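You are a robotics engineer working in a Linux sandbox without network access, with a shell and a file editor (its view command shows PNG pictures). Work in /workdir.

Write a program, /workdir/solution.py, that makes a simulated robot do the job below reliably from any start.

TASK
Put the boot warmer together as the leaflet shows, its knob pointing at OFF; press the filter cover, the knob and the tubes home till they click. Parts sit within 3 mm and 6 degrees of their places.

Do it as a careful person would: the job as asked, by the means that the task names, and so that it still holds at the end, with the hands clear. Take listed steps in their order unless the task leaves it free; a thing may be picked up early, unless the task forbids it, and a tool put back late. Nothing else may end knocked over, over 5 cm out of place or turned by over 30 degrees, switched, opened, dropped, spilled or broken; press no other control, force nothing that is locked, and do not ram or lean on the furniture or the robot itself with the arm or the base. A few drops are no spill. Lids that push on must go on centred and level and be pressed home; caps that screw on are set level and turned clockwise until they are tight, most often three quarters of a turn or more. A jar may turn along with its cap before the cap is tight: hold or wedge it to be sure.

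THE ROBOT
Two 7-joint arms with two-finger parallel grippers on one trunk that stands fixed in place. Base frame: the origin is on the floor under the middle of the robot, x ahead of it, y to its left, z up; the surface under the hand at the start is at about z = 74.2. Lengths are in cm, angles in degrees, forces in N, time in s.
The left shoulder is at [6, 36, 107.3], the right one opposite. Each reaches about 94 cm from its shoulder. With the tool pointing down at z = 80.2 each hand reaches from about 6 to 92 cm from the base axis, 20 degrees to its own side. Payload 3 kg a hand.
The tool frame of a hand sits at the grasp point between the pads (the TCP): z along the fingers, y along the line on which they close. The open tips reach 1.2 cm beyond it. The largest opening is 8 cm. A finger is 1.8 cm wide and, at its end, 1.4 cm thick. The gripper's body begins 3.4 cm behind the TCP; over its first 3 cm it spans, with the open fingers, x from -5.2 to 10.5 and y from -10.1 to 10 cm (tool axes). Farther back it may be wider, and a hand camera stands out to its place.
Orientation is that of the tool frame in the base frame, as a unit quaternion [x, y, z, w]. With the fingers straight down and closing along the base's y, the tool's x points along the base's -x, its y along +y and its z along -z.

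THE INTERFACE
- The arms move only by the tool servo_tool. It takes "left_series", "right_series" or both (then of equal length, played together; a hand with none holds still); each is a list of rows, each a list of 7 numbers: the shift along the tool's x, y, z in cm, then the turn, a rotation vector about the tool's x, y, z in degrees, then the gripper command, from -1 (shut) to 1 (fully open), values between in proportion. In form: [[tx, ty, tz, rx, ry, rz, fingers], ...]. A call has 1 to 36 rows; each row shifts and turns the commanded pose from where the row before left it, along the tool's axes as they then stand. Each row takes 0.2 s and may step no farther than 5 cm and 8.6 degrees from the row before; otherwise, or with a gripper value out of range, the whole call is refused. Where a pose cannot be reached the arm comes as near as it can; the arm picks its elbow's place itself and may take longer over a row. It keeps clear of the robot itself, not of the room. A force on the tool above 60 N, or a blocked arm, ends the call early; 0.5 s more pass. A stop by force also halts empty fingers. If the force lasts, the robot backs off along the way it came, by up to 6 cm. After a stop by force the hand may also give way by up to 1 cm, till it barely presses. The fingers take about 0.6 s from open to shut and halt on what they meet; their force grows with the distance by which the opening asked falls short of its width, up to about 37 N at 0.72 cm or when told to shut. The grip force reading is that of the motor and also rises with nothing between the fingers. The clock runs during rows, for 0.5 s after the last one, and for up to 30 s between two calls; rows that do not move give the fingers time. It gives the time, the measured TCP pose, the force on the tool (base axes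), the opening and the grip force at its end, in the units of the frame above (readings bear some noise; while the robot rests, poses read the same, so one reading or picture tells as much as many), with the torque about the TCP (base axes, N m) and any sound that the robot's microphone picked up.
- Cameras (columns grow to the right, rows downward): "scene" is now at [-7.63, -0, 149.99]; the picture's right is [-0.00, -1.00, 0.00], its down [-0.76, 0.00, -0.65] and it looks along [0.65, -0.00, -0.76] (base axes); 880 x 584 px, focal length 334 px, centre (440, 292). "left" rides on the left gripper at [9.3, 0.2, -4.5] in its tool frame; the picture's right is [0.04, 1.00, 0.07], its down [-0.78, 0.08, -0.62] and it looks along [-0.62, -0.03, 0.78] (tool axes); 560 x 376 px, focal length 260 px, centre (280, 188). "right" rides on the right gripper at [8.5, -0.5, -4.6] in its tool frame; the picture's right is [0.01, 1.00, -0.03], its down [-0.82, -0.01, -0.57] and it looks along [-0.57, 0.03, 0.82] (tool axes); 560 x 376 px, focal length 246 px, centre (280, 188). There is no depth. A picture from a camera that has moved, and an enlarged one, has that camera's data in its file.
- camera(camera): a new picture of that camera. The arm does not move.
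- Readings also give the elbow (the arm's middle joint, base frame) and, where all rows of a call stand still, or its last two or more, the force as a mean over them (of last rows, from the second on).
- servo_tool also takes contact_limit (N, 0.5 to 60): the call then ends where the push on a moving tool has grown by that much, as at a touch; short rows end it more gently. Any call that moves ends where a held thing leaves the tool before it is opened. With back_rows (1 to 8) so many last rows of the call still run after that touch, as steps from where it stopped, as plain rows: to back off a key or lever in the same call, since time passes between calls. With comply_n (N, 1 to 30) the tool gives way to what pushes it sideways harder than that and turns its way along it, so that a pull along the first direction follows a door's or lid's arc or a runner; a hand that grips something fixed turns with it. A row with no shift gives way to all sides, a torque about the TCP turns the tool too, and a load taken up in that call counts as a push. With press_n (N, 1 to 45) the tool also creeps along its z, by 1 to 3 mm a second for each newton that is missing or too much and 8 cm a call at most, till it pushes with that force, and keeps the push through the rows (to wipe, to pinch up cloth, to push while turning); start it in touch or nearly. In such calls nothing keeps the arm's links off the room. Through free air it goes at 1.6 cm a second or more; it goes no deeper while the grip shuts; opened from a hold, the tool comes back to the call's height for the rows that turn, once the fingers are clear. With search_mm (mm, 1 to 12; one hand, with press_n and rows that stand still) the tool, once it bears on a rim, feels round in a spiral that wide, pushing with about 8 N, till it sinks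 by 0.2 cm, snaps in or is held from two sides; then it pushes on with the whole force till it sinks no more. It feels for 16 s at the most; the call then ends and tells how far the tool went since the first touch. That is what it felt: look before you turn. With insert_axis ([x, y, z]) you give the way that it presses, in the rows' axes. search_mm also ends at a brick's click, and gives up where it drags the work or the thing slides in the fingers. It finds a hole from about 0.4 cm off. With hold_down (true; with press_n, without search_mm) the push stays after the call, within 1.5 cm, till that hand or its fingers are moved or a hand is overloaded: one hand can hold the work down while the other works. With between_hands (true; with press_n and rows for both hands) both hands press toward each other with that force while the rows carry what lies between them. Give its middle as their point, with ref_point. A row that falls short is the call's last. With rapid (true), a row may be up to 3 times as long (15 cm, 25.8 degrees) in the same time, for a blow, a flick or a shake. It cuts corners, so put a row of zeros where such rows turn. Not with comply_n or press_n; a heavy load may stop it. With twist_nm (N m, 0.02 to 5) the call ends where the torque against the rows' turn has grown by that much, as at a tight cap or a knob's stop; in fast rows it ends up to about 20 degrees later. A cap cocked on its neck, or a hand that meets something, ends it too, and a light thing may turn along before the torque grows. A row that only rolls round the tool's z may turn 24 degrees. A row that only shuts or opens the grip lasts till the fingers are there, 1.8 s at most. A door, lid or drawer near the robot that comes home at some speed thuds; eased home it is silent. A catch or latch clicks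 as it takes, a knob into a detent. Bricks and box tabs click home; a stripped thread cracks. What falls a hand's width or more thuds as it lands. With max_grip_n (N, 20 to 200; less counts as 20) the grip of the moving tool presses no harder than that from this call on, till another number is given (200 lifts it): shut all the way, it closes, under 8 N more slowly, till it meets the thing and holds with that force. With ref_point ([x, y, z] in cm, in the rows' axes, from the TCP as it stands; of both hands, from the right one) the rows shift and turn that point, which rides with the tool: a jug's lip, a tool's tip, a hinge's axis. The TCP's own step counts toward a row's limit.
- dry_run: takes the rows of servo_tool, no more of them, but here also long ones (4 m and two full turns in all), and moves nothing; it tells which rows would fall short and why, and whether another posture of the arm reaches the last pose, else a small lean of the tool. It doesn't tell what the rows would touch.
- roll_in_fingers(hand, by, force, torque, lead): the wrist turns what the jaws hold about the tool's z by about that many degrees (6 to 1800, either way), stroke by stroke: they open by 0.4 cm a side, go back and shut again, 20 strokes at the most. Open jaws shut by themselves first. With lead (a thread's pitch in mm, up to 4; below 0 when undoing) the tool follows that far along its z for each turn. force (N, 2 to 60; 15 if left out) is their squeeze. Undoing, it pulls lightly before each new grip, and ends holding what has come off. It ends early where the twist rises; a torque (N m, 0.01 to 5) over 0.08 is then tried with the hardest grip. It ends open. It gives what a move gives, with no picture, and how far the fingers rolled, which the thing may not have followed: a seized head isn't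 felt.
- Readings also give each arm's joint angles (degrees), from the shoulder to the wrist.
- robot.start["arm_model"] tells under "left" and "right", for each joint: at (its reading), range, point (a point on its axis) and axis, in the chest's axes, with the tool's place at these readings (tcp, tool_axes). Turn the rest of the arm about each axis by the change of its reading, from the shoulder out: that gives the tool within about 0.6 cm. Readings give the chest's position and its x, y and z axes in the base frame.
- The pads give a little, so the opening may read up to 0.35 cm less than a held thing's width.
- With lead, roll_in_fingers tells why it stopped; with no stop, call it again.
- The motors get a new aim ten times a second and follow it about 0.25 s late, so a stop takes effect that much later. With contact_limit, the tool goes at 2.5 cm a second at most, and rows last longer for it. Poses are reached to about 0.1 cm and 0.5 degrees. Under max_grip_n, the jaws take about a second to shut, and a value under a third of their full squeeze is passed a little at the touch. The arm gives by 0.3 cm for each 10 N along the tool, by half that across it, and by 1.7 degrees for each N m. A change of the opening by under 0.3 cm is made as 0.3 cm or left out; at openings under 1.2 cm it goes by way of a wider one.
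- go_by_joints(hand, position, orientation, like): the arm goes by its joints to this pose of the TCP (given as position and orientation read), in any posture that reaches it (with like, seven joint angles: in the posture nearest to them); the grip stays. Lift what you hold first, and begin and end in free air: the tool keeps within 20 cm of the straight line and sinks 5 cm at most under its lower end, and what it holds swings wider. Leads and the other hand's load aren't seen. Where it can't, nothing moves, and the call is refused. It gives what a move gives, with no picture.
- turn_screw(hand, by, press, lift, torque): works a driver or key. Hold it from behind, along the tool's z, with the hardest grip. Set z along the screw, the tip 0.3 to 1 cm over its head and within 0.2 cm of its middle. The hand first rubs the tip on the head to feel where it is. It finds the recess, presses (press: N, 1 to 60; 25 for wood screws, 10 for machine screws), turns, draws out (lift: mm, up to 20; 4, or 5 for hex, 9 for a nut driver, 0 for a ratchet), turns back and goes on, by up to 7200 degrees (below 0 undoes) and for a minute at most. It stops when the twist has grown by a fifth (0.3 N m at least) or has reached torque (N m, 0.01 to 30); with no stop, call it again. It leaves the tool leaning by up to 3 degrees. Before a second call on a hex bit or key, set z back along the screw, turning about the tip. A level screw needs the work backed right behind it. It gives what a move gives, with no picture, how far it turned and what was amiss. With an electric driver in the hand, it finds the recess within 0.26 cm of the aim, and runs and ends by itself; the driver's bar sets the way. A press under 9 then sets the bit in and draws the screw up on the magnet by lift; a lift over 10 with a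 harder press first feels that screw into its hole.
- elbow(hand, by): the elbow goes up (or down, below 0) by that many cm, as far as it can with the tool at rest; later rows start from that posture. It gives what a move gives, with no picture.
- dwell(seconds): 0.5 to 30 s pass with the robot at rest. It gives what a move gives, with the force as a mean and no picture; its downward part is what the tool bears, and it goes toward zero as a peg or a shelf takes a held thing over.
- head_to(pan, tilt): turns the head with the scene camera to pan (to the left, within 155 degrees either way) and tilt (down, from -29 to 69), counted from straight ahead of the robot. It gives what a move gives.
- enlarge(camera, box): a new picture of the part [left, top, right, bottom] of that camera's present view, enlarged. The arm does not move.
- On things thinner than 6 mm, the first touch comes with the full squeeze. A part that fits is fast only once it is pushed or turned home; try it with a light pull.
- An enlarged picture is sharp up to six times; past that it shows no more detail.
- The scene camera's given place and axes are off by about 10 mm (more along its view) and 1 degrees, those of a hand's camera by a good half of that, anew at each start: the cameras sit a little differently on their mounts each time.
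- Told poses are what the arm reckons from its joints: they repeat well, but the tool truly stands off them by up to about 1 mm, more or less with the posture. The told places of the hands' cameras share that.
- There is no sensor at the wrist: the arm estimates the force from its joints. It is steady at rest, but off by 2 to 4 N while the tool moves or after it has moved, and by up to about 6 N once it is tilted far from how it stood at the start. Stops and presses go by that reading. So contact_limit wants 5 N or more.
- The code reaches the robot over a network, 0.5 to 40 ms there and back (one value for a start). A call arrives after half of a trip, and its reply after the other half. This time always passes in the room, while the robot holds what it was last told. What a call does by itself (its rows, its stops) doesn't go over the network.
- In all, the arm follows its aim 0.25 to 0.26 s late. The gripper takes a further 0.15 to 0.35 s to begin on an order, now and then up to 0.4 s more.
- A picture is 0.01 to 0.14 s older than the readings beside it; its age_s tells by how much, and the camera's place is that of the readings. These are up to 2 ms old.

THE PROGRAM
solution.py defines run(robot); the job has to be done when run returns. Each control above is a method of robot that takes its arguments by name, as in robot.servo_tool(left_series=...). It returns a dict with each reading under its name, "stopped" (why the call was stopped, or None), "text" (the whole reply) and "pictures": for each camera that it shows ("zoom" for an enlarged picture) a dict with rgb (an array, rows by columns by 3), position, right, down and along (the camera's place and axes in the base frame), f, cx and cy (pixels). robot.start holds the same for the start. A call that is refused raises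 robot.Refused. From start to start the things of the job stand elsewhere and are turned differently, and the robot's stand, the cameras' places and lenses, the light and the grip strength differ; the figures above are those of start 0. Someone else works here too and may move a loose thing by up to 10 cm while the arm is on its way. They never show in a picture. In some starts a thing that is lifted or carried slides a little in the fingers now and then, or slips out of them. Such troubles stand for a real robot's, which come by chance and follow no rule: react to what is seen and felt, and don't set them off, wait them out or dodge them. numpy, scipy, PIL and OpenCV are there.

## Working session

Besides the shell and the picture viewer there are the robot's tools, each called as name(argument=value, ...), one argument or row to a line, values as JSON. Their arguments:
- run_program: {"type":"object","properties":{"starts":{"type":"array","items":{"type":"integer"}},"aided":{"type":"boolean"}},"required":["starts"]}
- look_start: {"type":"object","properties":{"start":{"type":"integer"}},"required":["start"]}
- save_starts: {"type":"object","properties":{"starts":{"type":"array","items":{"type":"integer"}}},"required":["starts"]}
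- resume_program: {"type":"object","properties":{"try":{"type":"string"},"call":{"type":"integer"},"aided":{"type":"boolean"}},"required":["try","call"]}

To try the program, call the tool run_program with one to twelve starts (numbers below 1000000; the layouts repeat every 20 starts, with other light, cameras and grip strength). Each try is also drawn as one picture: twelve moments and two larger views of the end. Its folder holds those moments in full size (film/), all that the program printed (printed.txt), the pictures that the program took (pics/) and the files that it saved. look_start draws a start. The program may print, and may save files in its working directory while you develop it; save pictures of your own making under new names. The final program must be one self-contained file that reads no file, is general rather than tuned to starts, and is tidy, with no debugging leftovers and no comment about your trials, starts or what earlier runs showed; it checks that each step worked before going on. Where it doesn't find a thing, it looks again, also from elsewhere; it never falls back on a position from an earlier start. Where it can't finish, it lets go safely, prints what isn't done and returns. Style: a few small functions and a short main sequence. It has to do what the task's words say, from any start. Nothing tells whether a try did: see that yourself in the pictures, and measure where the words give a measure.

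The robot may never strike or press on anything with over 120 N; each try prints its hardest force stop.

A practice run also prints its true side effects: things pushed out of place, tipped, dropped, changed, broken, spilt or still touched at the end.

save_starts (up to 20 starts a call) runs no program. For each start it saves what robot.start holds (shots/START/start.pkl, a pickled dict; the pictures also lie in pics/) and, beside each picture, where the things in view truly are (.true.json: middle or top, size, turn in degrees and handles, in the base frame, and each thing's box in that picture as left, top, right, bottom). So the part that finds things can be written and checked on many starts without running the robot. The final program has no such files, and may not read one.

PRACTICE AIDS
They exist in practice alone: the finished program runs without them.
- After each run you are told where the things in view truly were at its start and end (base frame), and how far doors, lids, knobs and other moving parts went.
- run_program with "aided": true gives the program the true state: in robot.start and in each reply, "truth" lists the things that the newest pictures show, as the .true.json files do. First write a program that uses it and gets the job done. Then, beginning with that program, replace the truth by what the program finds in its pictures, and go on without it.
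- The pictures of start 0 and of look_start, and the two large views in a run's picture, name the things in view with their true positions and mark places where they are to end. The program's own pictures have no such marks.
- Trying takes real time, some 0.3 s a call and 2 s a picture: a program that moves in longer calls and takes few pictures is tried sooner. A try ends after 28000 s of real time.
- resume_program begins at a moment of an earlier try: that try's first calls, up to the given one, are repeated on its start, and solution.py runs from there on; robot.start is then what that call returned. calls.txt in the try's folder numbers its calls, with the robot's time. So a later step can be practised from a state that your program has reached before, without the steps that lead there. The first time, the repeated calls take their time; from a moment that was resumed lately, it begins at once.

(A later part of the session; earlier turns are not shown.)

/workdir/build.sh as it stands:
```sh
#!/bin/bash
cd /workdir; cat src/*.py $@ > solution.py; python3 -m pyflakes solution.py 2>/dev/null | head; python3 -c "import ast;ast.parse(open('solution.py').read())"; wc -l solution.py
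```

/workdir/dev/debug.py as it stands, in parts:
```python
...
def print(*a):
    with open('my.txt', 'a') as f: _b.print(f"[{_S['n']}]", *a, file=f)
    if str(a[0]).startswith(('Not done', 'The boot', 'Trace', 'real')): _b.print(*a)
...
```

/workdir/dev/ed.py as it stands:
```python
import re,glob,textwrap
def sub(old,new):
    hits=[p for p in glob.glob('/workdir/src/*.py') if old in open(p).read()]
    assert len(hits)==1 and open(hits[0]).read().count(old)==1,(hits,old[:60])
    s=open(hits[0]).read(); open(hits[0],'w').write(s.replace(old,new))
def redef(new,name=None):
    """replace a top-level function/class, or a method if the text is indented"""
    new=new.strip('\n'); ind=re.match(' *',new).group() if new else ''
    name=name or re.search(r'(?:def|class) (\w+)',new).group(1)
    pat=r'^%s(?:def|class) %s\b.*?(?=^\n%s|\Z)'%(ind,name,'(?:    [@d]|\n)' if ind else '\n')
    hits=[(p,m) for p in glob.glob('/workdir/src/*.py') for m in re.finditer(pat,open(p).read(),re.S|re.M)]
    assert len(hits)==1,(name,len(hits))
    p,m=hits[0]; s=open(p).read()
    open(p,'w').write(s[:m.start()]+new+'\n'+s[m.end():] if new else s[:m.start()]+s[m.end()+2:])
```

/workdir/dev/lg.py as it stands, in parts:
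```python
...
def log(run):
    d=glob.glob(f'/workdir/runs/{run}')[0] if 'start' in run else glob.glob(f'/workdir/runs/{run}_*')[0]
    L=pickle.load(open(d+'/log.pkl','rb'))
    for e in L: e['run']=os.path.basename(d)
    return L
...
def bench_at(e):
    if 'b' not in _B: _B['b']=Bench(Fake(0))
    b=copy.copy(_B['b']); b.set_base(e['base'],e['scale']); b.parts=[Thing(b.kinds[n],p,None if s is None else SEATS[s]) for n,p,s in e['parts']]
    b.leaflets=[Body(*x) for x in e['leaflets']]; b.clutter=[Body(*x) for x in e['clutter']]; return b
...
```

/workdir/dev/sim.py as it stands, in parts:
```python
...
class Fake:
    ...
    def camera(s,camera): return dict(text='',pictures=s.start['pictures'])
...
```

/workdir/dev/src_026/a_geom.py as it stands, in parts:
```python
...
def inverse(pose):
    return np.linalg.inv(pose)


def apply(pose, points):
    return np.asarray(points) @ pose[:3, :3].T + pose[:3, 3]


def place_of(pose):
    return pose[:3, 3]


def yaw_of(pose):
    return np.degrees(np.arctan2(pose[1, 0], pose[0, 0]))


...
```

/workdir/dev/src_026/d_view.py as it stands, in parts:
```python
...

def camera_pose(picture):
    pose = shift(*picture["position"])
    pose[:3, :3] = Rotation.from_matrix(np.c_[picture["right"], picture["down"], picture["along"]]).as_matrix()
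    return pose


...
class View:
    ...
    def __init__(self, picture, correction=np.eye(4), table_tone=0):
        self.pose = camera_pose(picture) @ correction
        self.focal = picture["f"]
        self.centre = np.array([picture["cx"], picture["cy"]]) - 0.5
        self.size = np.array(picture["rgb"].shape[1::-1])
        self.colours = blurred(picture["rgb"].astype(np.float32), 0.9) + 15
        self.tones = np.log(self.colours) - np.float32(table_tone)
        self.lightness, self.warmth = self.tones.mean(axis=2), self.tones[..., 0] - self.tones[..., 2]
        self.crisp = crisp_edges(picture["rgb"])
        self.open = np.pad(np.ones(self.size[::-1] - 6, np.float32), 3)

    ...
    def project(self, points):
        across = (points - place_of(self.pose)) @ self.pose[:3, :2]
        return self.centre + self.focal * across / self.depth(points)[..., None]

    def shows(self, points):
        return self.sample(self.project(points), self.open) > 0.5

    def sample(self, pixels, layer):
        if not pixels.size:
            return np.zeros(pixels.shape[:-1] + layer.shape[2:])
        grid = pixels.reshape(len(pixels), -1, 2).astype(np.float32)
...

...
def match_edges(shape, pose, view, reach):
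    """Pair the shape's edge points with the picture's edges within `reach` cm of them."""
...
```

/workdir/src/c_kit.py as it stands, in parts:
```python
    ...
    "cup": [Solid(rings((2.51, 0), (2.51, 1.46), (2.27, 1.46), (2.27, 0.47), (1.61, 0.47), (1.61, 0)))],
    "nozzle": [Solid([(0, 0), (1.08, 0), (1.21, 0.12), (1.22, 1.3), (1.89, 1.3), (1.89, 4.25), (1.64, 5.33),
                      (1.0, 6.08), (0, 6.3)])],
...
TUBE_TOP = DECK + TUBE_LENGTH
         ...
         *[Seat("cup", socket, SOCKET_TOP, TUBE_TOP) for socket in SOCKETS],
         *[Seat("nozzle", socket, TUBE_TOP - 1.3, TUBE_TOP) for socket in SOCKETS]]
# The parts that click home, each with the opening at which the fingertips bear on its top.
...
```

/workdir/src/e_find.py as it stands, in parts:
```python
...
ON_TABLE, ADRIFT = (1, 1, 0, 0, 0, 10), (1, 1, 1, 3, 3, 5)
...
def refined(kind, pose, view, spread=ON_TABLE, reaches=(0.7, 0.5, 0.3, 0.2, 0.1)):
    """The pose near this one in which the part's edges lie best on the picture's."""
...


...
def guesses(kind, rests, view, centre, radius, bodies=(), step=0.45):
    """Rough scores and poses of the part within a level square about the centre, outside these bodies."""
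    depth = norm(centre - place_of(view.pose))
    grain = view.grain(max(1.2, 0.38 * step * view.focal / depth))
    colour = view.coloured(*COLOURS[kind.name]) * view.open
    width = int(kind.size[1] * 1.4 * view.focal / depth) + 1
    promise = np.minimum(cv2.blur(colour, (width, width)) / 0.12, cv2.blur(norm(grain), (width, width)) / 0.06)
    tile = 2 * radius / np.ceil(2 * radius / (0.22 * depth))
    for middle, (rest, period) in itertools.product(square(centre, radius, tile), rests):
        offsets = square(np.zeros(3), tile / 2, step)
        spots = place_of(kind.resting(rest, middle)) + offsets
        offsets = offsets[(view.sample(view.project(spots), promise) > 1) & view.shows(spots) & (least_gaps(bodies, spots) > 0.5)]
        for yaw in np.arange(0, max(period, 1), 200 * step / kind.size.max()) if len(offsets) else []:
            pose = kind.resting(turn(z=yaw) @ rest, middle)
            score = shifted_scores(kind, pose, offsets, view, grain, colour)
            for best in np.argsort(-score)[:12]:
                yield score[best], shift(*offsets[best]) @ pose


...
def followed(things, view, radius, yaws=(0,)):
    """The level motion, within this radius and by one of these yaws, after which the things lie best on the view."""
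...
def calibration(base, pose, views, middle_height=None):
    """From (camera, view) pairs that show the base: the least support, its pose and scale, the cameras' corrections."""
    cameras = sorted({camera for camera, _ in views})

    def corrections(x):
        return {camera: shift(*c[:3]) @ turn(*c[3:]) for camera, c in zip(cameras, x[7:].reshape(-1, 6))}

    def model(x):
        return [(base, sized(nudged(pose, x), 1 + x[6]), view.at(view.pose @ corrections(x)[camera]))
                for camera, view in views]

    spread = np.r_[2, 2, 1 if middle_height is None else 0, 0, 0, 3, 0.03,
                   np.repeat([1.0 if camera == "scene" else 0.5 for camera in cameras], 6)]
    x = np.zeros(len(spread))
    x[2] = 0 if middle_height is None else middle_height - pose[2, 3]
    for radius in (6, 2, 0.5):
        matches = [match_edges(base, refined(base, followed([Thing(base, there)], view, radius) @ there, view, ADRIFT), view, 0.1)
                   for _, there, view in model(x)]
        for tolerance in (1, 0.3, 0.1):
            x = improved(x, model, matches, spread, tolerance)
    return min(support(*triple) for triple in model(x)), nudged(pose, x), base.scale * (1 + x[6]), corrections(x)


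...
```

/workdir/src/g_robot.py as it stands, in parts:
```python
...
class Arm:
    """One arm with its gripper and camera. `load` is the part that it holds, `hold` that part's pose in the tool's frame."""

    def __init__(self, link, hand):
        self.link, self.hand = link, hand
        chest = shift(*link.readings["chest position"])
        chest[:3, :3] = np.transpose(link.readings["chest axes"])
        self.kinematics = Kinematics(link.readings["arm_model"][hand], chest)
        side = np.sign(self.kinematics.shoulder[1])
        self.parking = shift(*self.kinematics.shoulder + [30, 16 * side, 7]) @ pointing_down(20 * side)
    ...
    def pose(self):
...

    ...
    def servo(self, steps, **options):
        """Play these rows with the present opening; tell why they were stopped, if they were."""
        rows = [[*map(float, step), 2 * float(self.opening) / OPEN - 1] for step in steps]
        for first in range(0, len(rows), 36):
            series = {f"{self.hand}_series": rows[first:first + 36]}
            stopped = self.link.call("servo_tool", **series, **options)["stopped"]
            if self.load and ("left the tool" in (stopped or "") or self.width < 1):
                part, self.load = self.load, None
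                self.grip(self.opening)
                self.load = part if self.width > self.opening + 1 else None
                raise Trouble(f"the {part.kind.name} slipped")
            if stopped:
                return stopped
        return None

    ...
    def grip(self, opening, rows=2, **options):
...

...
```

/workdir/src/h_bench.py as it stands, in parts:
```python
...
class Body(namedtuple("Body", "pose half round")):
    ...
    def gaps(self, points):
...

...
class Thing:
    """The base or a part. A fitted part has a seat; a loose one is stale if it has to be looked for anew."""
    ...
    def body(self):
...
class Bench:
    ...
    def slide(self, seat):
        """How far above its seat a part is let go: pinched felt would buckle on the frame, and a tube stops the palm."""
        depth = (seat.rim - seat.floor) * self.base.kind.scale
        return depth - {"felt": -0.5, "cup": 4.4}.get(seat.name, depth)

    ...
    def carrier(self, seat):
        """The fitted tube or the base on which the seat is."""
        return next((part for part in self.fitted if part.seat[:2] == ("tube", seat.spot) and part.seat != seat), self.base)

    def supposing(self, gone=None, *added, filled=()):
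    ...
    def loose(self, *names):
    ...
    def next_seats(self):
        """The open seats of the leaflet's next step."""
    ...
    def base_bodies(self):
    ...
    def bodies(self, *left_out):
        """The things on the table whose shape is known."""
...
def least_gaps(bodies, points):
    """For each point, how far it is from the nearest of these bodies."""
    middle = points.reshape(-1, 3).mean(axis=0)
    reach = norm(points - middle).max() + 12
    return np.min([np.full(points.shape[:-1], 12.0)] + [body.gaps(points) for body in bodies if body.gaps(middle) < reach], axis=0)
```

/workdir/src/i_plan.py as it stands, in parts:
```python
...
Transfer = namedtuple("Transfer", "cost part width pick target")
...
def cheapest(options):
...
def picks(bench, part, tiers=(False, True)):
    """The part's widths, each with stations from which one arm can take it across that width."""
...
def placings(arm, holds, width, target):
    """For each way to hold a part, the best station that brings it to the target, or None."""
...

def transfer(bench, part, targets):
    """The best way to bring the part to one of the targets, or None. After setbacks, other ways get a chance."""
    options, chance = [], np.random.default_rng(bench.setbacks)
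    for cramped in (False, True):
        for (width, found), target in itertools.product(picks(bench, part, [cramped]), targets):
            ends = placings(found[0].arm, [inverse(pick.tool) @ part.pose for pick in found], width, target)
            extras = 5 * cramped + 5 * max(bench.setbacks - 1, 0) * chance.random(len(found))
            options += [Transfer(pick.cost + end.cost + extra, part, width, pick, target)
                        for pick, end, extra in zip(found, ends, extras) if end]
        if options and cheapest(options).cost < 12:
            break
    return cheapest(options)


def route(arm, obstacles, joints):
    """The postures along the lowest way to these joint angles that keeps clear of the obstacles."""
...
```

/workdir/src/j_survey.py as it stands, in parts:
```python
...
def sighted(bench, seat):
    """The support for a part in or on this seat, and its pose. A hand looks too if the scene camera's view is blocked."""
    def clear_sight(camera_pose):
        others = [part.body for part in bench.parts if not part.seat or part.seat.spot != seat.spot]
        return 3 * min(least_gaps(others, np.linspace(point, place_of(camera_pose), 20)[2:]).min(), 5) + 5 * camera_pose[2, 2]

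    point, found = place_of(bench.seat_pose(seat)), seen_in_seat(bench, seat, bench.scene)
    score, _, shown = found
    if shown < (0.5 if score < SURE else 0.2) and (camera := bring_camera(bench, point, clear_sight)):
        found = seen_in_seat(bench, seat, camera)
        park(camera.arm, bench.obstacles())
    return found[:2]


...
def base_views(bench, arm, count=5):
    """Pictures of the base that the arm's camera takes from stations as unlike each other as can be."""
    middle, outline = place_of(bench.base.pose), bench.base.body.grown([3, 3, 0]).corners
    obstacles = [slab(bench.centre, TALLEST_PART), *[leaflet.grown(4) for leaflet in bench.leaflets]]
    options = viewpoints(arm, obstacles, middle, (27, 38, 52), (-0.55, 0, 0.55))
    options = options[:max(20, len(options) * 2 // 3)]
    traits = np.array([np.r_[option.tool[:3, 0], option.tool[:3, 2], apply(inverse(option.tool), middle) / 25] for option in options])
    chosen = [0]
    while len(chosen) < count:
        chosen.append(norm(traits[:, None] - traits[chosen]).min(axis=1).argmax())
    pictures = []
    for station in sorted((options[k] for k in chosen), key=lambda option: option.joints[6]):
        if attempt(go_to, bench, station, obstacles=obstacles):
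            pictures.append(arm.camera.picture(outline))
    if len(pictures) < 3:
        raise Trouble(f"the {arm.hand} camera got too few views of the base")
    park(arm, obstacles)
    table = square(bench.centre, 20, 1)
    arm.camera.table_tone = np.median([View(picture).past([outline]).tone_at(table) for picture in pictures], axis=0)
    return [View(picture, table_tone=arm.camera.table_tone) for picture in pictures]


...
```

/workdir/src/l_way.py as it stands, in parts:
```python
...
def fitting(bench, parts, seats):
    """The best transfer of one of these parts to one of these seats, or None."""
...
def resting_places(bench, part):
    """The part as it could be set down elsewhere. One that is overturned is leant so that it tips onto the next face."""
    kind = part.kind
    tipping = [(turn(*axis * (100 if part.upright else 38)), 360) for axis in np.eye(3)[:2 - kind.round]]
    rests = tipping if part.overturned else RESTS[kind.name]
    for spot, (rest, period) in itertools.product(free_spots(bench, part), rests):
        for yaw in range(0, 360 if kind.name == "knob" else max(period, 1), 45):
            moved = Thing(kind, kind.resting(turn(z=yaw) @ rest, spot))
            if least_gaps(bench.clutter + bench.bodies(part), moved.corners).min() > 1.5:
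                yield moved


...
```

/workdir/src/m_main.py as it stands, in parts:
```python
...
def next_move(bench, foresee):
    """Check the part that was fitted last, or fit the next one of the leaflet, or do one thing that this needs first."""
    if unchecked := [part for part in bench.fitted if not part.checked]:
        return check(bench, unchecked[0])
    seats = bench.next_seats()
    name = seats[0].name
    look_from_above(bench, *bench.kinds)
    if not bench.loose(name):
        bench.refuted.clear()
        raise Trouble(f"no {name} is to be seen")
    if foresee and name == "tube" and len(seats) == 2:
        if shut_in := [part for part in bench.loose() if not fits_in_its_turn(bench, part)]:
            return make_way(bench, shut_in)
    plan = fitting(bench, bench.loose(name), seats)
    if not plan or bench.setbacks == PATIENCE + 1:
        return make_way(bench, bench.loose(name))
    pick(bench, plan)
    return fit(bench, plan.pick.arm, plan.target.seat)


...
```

```bash
cd /workdir && ./build.sh && cd dev && python3 - <<'EOF'
from lg import *
for r in sorted(glob.glob('/workdir/runs/042_*')):
    L=log(os.path.basename(r)); e=[e for e in L if e['tag']=='inspect'][-1]; e2=[e for e in L if e['tag']=='round'][-1]
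    T=e2['truth']
    base=[t for t in T if t['name']=='boot warmer base'][0]
    sc=sum(base['size'][:2])/32
    tubes=[t for t in T if t['name']=='air tube']; noz=[t for t in T if t['name']=='nozzle' and t['centre'][2]>85]
    print(os.path.basename(r), f"sc {sc:.3f} mine {e['scale']:.3f}", base['size'], base['foot_top_z'], 'tube', [(t['size'],t['foot_top_z']) for t in tubes], 'noz', [(t['size'],t['foot_top_z']) for t in noz], 'overlap/sc', [round((tubes[0]['foot_top_z'][1]-t['foot_top_z'][0])/sc,2) for t in noz])
EOF
```

```text
1964 solution.py
042_start102 sc 1.134 mine 1.132 [21.6, 14.7, 7.3] [74.5, 81.7] tube [([3.5, 3.5, 14.7], [79.6, 94.3]), ([3.5, 3.5, 14.7], [79.6, 94.3])] noz [([4.3, 4.3, 7.1], [92.7, 99.9]), ([4.3, 4.3, 7.1], [92.7, 99.9])] overlap/sc [1.41, 1.41]
042_start103 sc 1.153 mine 1.147 [21.9, 15.0, 7.4] [73.3, 80.7] tube [([3.6, 3.6, 15.0], [78.5, 93.5]), ([3.6, 3.6, 15.0], [78.5, 93.5])] noz [([4.4, 4.4, 7.2], [91.9, 99.1]), ([4.4, 4.4, 7.2], [91.9, 99.1])] overlap/sc [1.39, 1.39]
042_start106 sc 1.131 mine 1.125 [21.5, 14.7, 7.2] [73.1, 80.4] tube [([3.5, 3.5, 14.7], [78.2, 92.9]), ([3.5, 3.5, 14.7], [78.2, 92.9])] noz [([4.3, 4.3, 7.1], [91.3, 98.4]), ([4.3, 4.3, 7.1], [91.3, 98.4])] overlap/sc [1.41, 1.41]
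042_start108 sc 1.156 mine 1.150 [22.0, 15.0, 7.4] [73.6, 81.0] tube [([3.6, 3.6, 15.0], [78.8, 93.8]), ([3.6, 3.6, 15.0], [78.8, 93.8])] noz [([4.4, 4.4, 7.2], [92.2, 99.4]), ([4.4, 4.4, 7.2], [92.2, 99.4])] overlap/sc [1.38, 1.38]
042_start109 sc 1.141 mine 1.136 [21.7, 14.8, 7.3] [73.9, 81.2] tube [([3.6, 3.6, 14.8], [79.0, 93.8]), ([3.6, 3.6, 14.8], [79.0, 93.8])] noz [([4.3, 4.3, 7.2], [92.3, 99.4]), ([4.3, 4.3, 7.2], [92.3, 99.4])] overlap/sc [1.32, 1.32]
042_start110 sc 1.225 mine 1.220 [23.3, 15.9, 7.8] [75.0, 82.8] tube [([3.8, 3.8, 15.9], [80.5, 96.4]), ([3.8, 3.8, 15.9], [80.5, 96.4])] noz [([4.7, 4.7, 7.7], [94.7, 102.3]), ([4.7, 4.7, 7.7], [94.7, 102.3])] overlap/sc [1.39, 1.39]
042_start111 sc 1.094 mine 1.083 [20.8, 14.2, 7.0] [74.4, 81.4] tube [([3.4, 3.4, 14.2], [79.3, 93.5]), ([3.4, 3.4, 14.2], [79.3, 93.5])] noz [([4.2, 4.2, 6.8], [92.0, 98.8]), ([4.2, 4.2, 6.8], [92.0, 98.8])] overlap/sc [1.37, 1.37]
042_start112 sc 1.087 mine 1.083 [20.7, 14.1, 7.0] [74.0, 81.0] tube [([3.4, 3.4, 14.1], [79.0, 93.1]), ([3.4, 3.4, 14.1], [79.0, 93.1])] noz [([4.1, 4.1, 6.8], [91.6, 98.4]), ([4.1, 4.1, 6.8], [91.6, 98.4])] overlap/sc [1.38, 1.38]
042_start114 sc 1.156 mine 1.150 [22.0, 15.0, 7.4] [74.5, 81.8] tube [([3.6, 3.6, 15.0], [79.7, 94.6]), ([3.6, 3.6, 15.0], [79.7, 94.6])] noz [([4.4, 4.4, 7.2], [93.0, 100.3]), ([4.4, 4.4, 7.2], [93.0, 100.3])] overlap/sc [1.38, 1.38]
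042_start117 sc 1.119 mine 1.113 [21.3, 14.5, 7.2] [73.2, 80.4] tube [([3.5, 3.5, 14.5], [78.3, 92.8]), ([3.5, 3.5, 14.5], [78.3, 92.8])] noz [([4.3, 4.3, 7.0], [91.2, 98.2]), ([4.3, 4.3, 7.0], [91.2, 98.2])] overlap/sc [1.43, 1.43]
042_start118 sc 1.219 mine 1.214 [23.2, 15.8, 7.8] [74.0, 81.8] tube [([3.8, 3.8, 15.8], [79.5, 95.3]), ([3.8, 3.8, 15.8], [79.5, 95.3])] noz [([4.6, 4.6, 7.7], [93.6, 101.3]), ([4.6, 4.6, 7.7], [93.6, 101.3])] overlap/sc [1.39, 1.39]
042_start135 sc 1.219 mine 1.213 [23.2, 15.8, 7.8] [74.1, 81.9] tube [([3.8, 3.8, 15.8], [79.6, 95.4]), ([3.8, 3.8, 15.8], [79.6, 95.4])] noz [([4.6, 4.6, 7.6], [93.7, 101.3]), ([4.6, 4.6, 7.6], [93.7, 101.3])] overlap/sc [1.39, 1.39]
```

```bash
cd /workdir/dev && python3 lg.py 042_start106:65,81,96,110 042_start103:56,57,58,59 042_start135:60,61,62,63; grep -n "hold" ../runs/042_start103/my.txt | head -3;  grep -n "hold" ../runs/042_start135/my.txt | head -3
```

```text
13:[56]  hold s0.59 w 3.39 slid [ 0.03 -0.03  0.01] [-3.12  0.06 -0.17] err [ 0.16  0.13 -0.56] tilt 2.7/4 yaw -1.1
14:[59]  hold s0.00 w 3.39 slid [0. 0. 0.] [0. 0. 0.] err [-0.1   0.12 -0.6 ] tilt 0.1/1 yaw -0.6
19:[76]  hold s0.56 w 3.41 slid [-0.06  0.02 -0.03] [ 0.77 -0.21  0.41] err [-0.01 -0.04 -0.42] tilt 1.0/5 yaw 0.2
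16:[60]  hold s0.00 w 3.62 slid [0. 0. 0.] [0. 0. 0.] err [0.01 0.06 0.94] tilt 0.2/41 yaw -1.0
22:[74]  hold s0.50 w 3.62 slid [-0.   -0.04  0.  ] [ 0.14 -0.06 -0.25] err [-0.15  0.04 -0.46] tilt 0.1/1 yaw 0.3
23:[77]  hold s0.65 w 3.62 slid [ 0.01 -0.04 -0.  ] [ 0.68  0.01 -0.16] err [-0.1  -0.   -0.44] tilt 0.5/1 yaw 1.2
```

View /tmp/v.png

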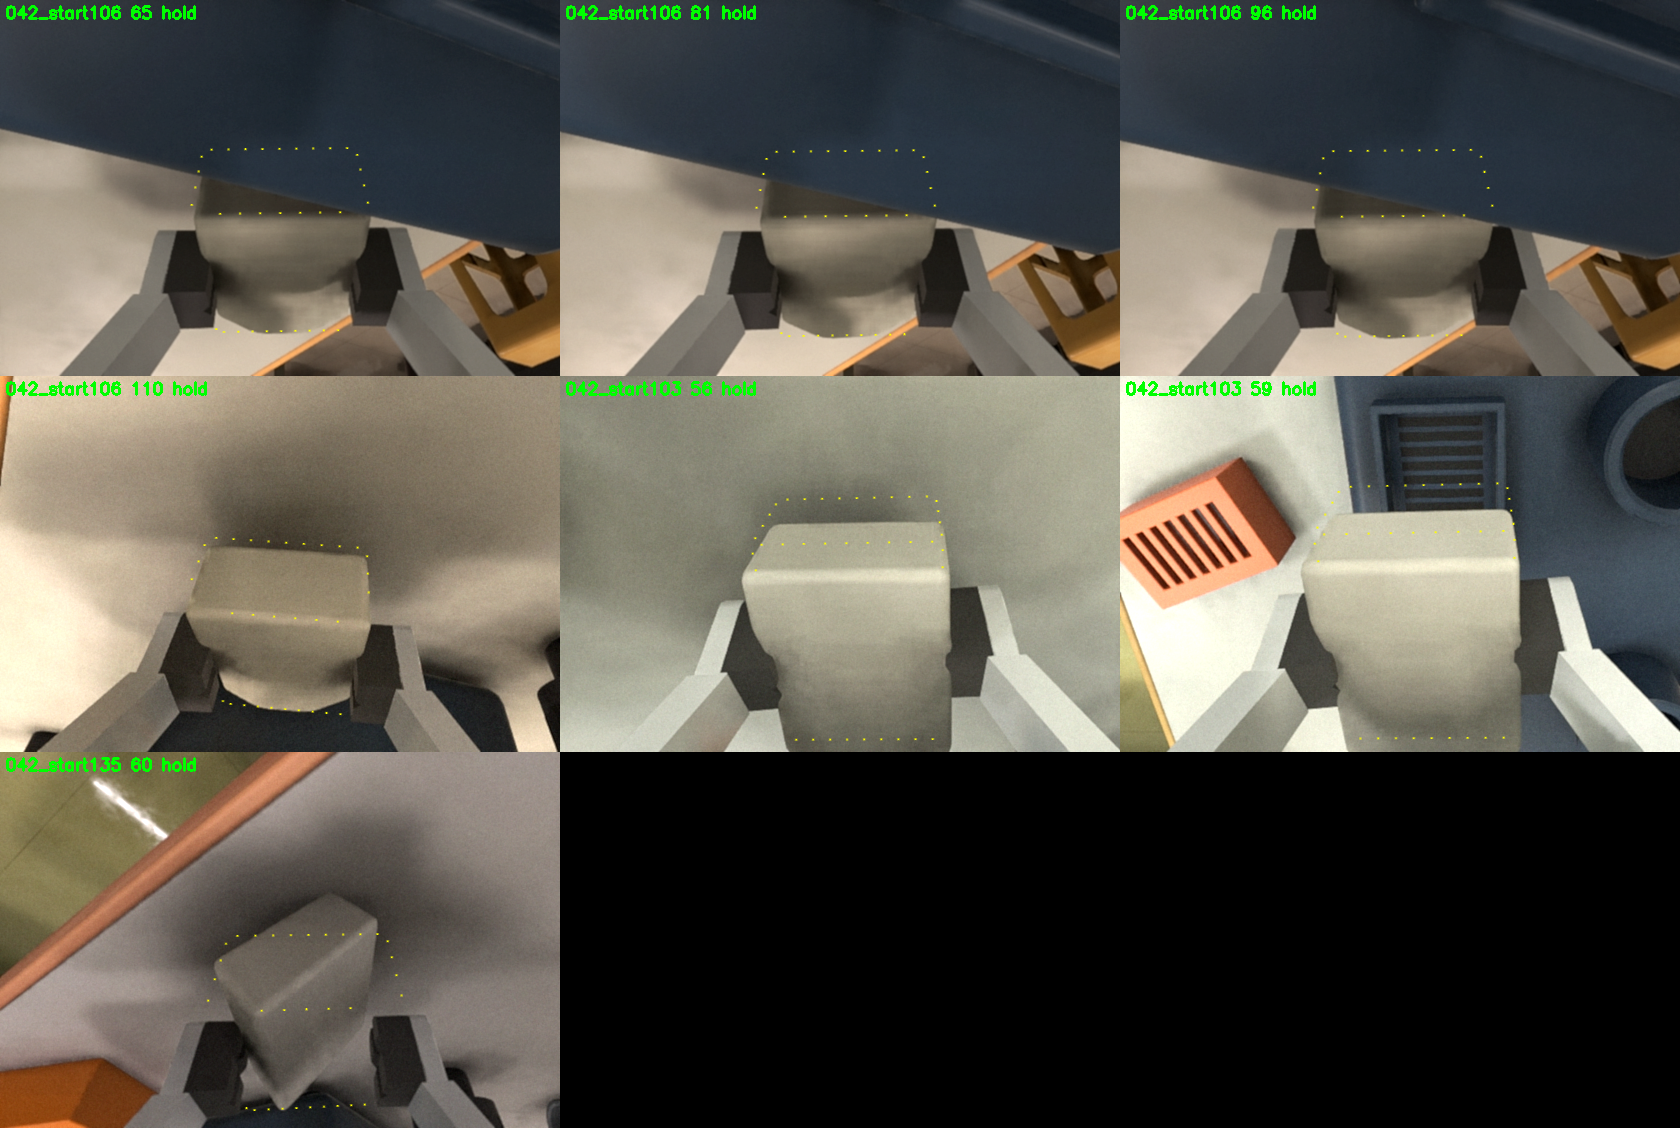

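```bash
cd /workdir/dev && python3 - <<'EOF'
from ed import *
# long lines
sub("""        offsets = offsets[(view.sample(view.project(spots), promise) > 1) & view.shows(spots) & (least_gaps(bodies, spots) > 0.5)]
""","""        promising = (view.sample(view.project(spots), promise) > 1) & view.shows(spots)
        offsets = offsets[promising & (least_gaps(bodies, spots) > 0.5)]
""")
sub("""        matches = [match_edges(base, refined(base, followed([Thing(base, there)], view, radius) @ there, view, ADRIFT), view, 0.1)
                   for _, there, view in model(x)]
""","""        roughly = [(followed([Thing(base, there)], view, radius) @ there, view) for _, there, view in model(x)]
        matches = [match_edges(base, refined(base, there, view, ADRIFT), view, 0.1) for there, view in roughly]
""")
sub('''"""One arm with its gripper and camera. `load` is the part that it holds, `hold` that part's pose in the tool's frame."""''',
    '''"""One arm with its gripper and camera. `load` is the part that it holds, `hold` its pose in the tool's frame."""''')
sub('''"""How far above its seat a part is let go: pinched felt would buckle on the frame, and a tube stops the palm."""''',
    '''"""How far above its seat a part is let go: pinched felt would buckle on the frame; a tube stops the palm."""''')
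sub("""        return next((part for part in self.fitted if part.seat[:2] == ("tube", seat.spot) and part.seat != seat), self.base)
""","""        tubes = (part for part in self.fitted if part.seat[:2] == ("tube", seat.spot) and part.seat != seat)
        return next(tubes, self.base)
""")
sub("""    return np.min([np.full(points.shape[:-1], 12.0)] + [body.gaps(points) for body in bodies if body.gaps(middle) < reach], axis=0)
""","""    gaps = [body.gaps(points) for body in bodies if body.gaps(middle) < reach]
    return np.min([np.full(points.shape[:-1], 12.0)] + gaps, axis=0)


def sight_gap(bodies, camera_pose, point):
    \"\"\"How closely the camera's line of sight to the point passes these bodies.\"\"\"
    return least_gaps(bodies, np.linspace(point, place_of(camera_pose), 20)[2:]).min()
""")
sub('''    """The support for a part in or on this seat, and its pose. A hand looks too if the scene camera's view is blocked."""
    def clear_sight(camera_pose):
        others = [part.body for part in bench.parts if not part.seat or part.seat.spot != seat.spot]
        return 3 * min(least_gaps(others, np.linspace(point, place_of(camera_pose), 20)[2:]).min(), 5) + 5 * camera_pose[2, 2]
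''','''    """The support for a part in or on this seat, and its pose. A hand looks too if the scene camera cannot see it."""
    def clear_sight(camera_pose):
        others = [part.body for part in bench.parts if not part.seat or part.seat.spot != seat.spot]
        return 3 * min(sight_gap(others, camera_pose, point), 5) + 5 * camera_pose[2, 2]
''')
sub("""    traits = np.array([np.r_[option.tool[:3, 0], option.tool[:3, 2], apply(inverse(option.tool), middle) / 25] for option in options])
""","""    tools = [option.tool for option in options]
    traits = np.array([np.r_[tool[:3, 0], tool[:3, 2], apply(inverse(tool), middle) / 25] for tool in tools])
""")
sub('''"""The part as it could be set down elsewhere. One that is overturned is leant so that it tips onto the next face."""''',
    '''"""The part as it could be set down elsewhere. An overturned one is leant so that it tips onto its next face."""''')
sub('''"""Check the part that was fitted last, or fit the next one of the leaflet, or do one thing that this needs first."""''',
    '''"""Check the part that was fitted last, or fit the leaflet's next one, or do one thing that this needs first."""''')
# the function camera_pose is shadowed by arguments of that name: rename it
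sub("def camera_pose(picture):","def told_pose(picture):")
sub("self.pose = camera_pose(picture) @ correction","self.pose = told_pose(picture) @ correction")
# wait for the fingers after a slip
sub("""                self.grip(self.opening)
""","""                self.grip(self.opening, rows=8)
""")
# nozzle neck
sub("(1.22, 1.3), (1.89, 1.3), (1.89, 4.25)","(1.22, 1.37), (1.89, 1.37), (1.89, 4.25)")
sub("TUBE_TOP - 1.3, TUBE_TOP","TUBE_TOP - 1.37, TUBE_TOP")
# felt: prefer a grasp whose camera sees it
redef('''
def transfer(bench, part, targets):
    """The best way to bring the part to one of the targets, or None. After setbacks, other ways get a chance."""
    options, chance = [], np.random.default_rng(bench.setbacks)
    for cramped in (False, True):
        for (width, found), target in itertools.product(picks(bench, part, [cramped]), targets):
            ends = placings(found[0].arm, [inverse(pick.tool) @ part.pose for pick in found], width, target)
            extras = 5 * cramped + 5 * max(bench.setbacks - 1, 0) * chance.random(len(found))
            extras += [3 * pinches_blind(bench, part, pick) for pick in found]
            options += [Transfer(pick.cost + end.cost + extra, part, width, pick, target)
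                        for pick, end, extra in zip(found, ends, extras) if end]
        if options and cheapest(options).cost < 12:
            break
    return cheapest(options)
''')
sub('''def transfer(bench, part, targets):''','''def pinches_blind(bench, part, pick):
    """Whether the part needs a pinch, which has to be watched, and the base is in the way of the hand's camera."""
    return part.buckles and sight_gap(bench.base_bodies(), pick.tool @ pick.arm.camera.mount, part.foot) < 0.5


def transfer(bench, part, targets):''')
EOF
cd /workdir && ./build.sh && awk 'length > 120 {print FILENAME": "FNR": "length}' src/*.py; cat dev/par.sh; cd dev; python3 - <<'EOF'
from lg import *
L=log('042_start106'); e=[e for e in L if e['n']==59][0]; b=bench_at(e)
p=fitting(b,b.loose('felt'),b.next_seats()); print(p.cost,p.pick.arm.hand,yaw_of(p.pick.tool),pinches_blind(b,p.part,p.pick), yaw_of(e['tool']))
EOF
```

```text
1979 solution.py
#!/bin/bash
# run a script on all 20 layouts on two processors
export OMP_NUM_THREADS=1 OPENBLAS_NUM_THREADS=1
cd /workdir/dev; python3 $1 0 1 2 3 4 5 6 7 8 9 > /tmp/o1.txt 2>&1 & 
cd /workdir/dev; python3 $1 10 11 12 13 14 15 16 17 18 19 > /tmp/o2.txt 2>&1; wait; cat /tmp/o1.txt /tmp/o2.txt
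1.5362723474708284 left 120.48821105211778 False -59.33337197825288
```

```bash
cd /workdir && ./build.sh dev/debug.py && df -h /workdir | tail -1 && du -sh runs
```

```text
2094 solution.py
/dev/vda        252G  9.1G   73G  12% /
7.4G	runs
```

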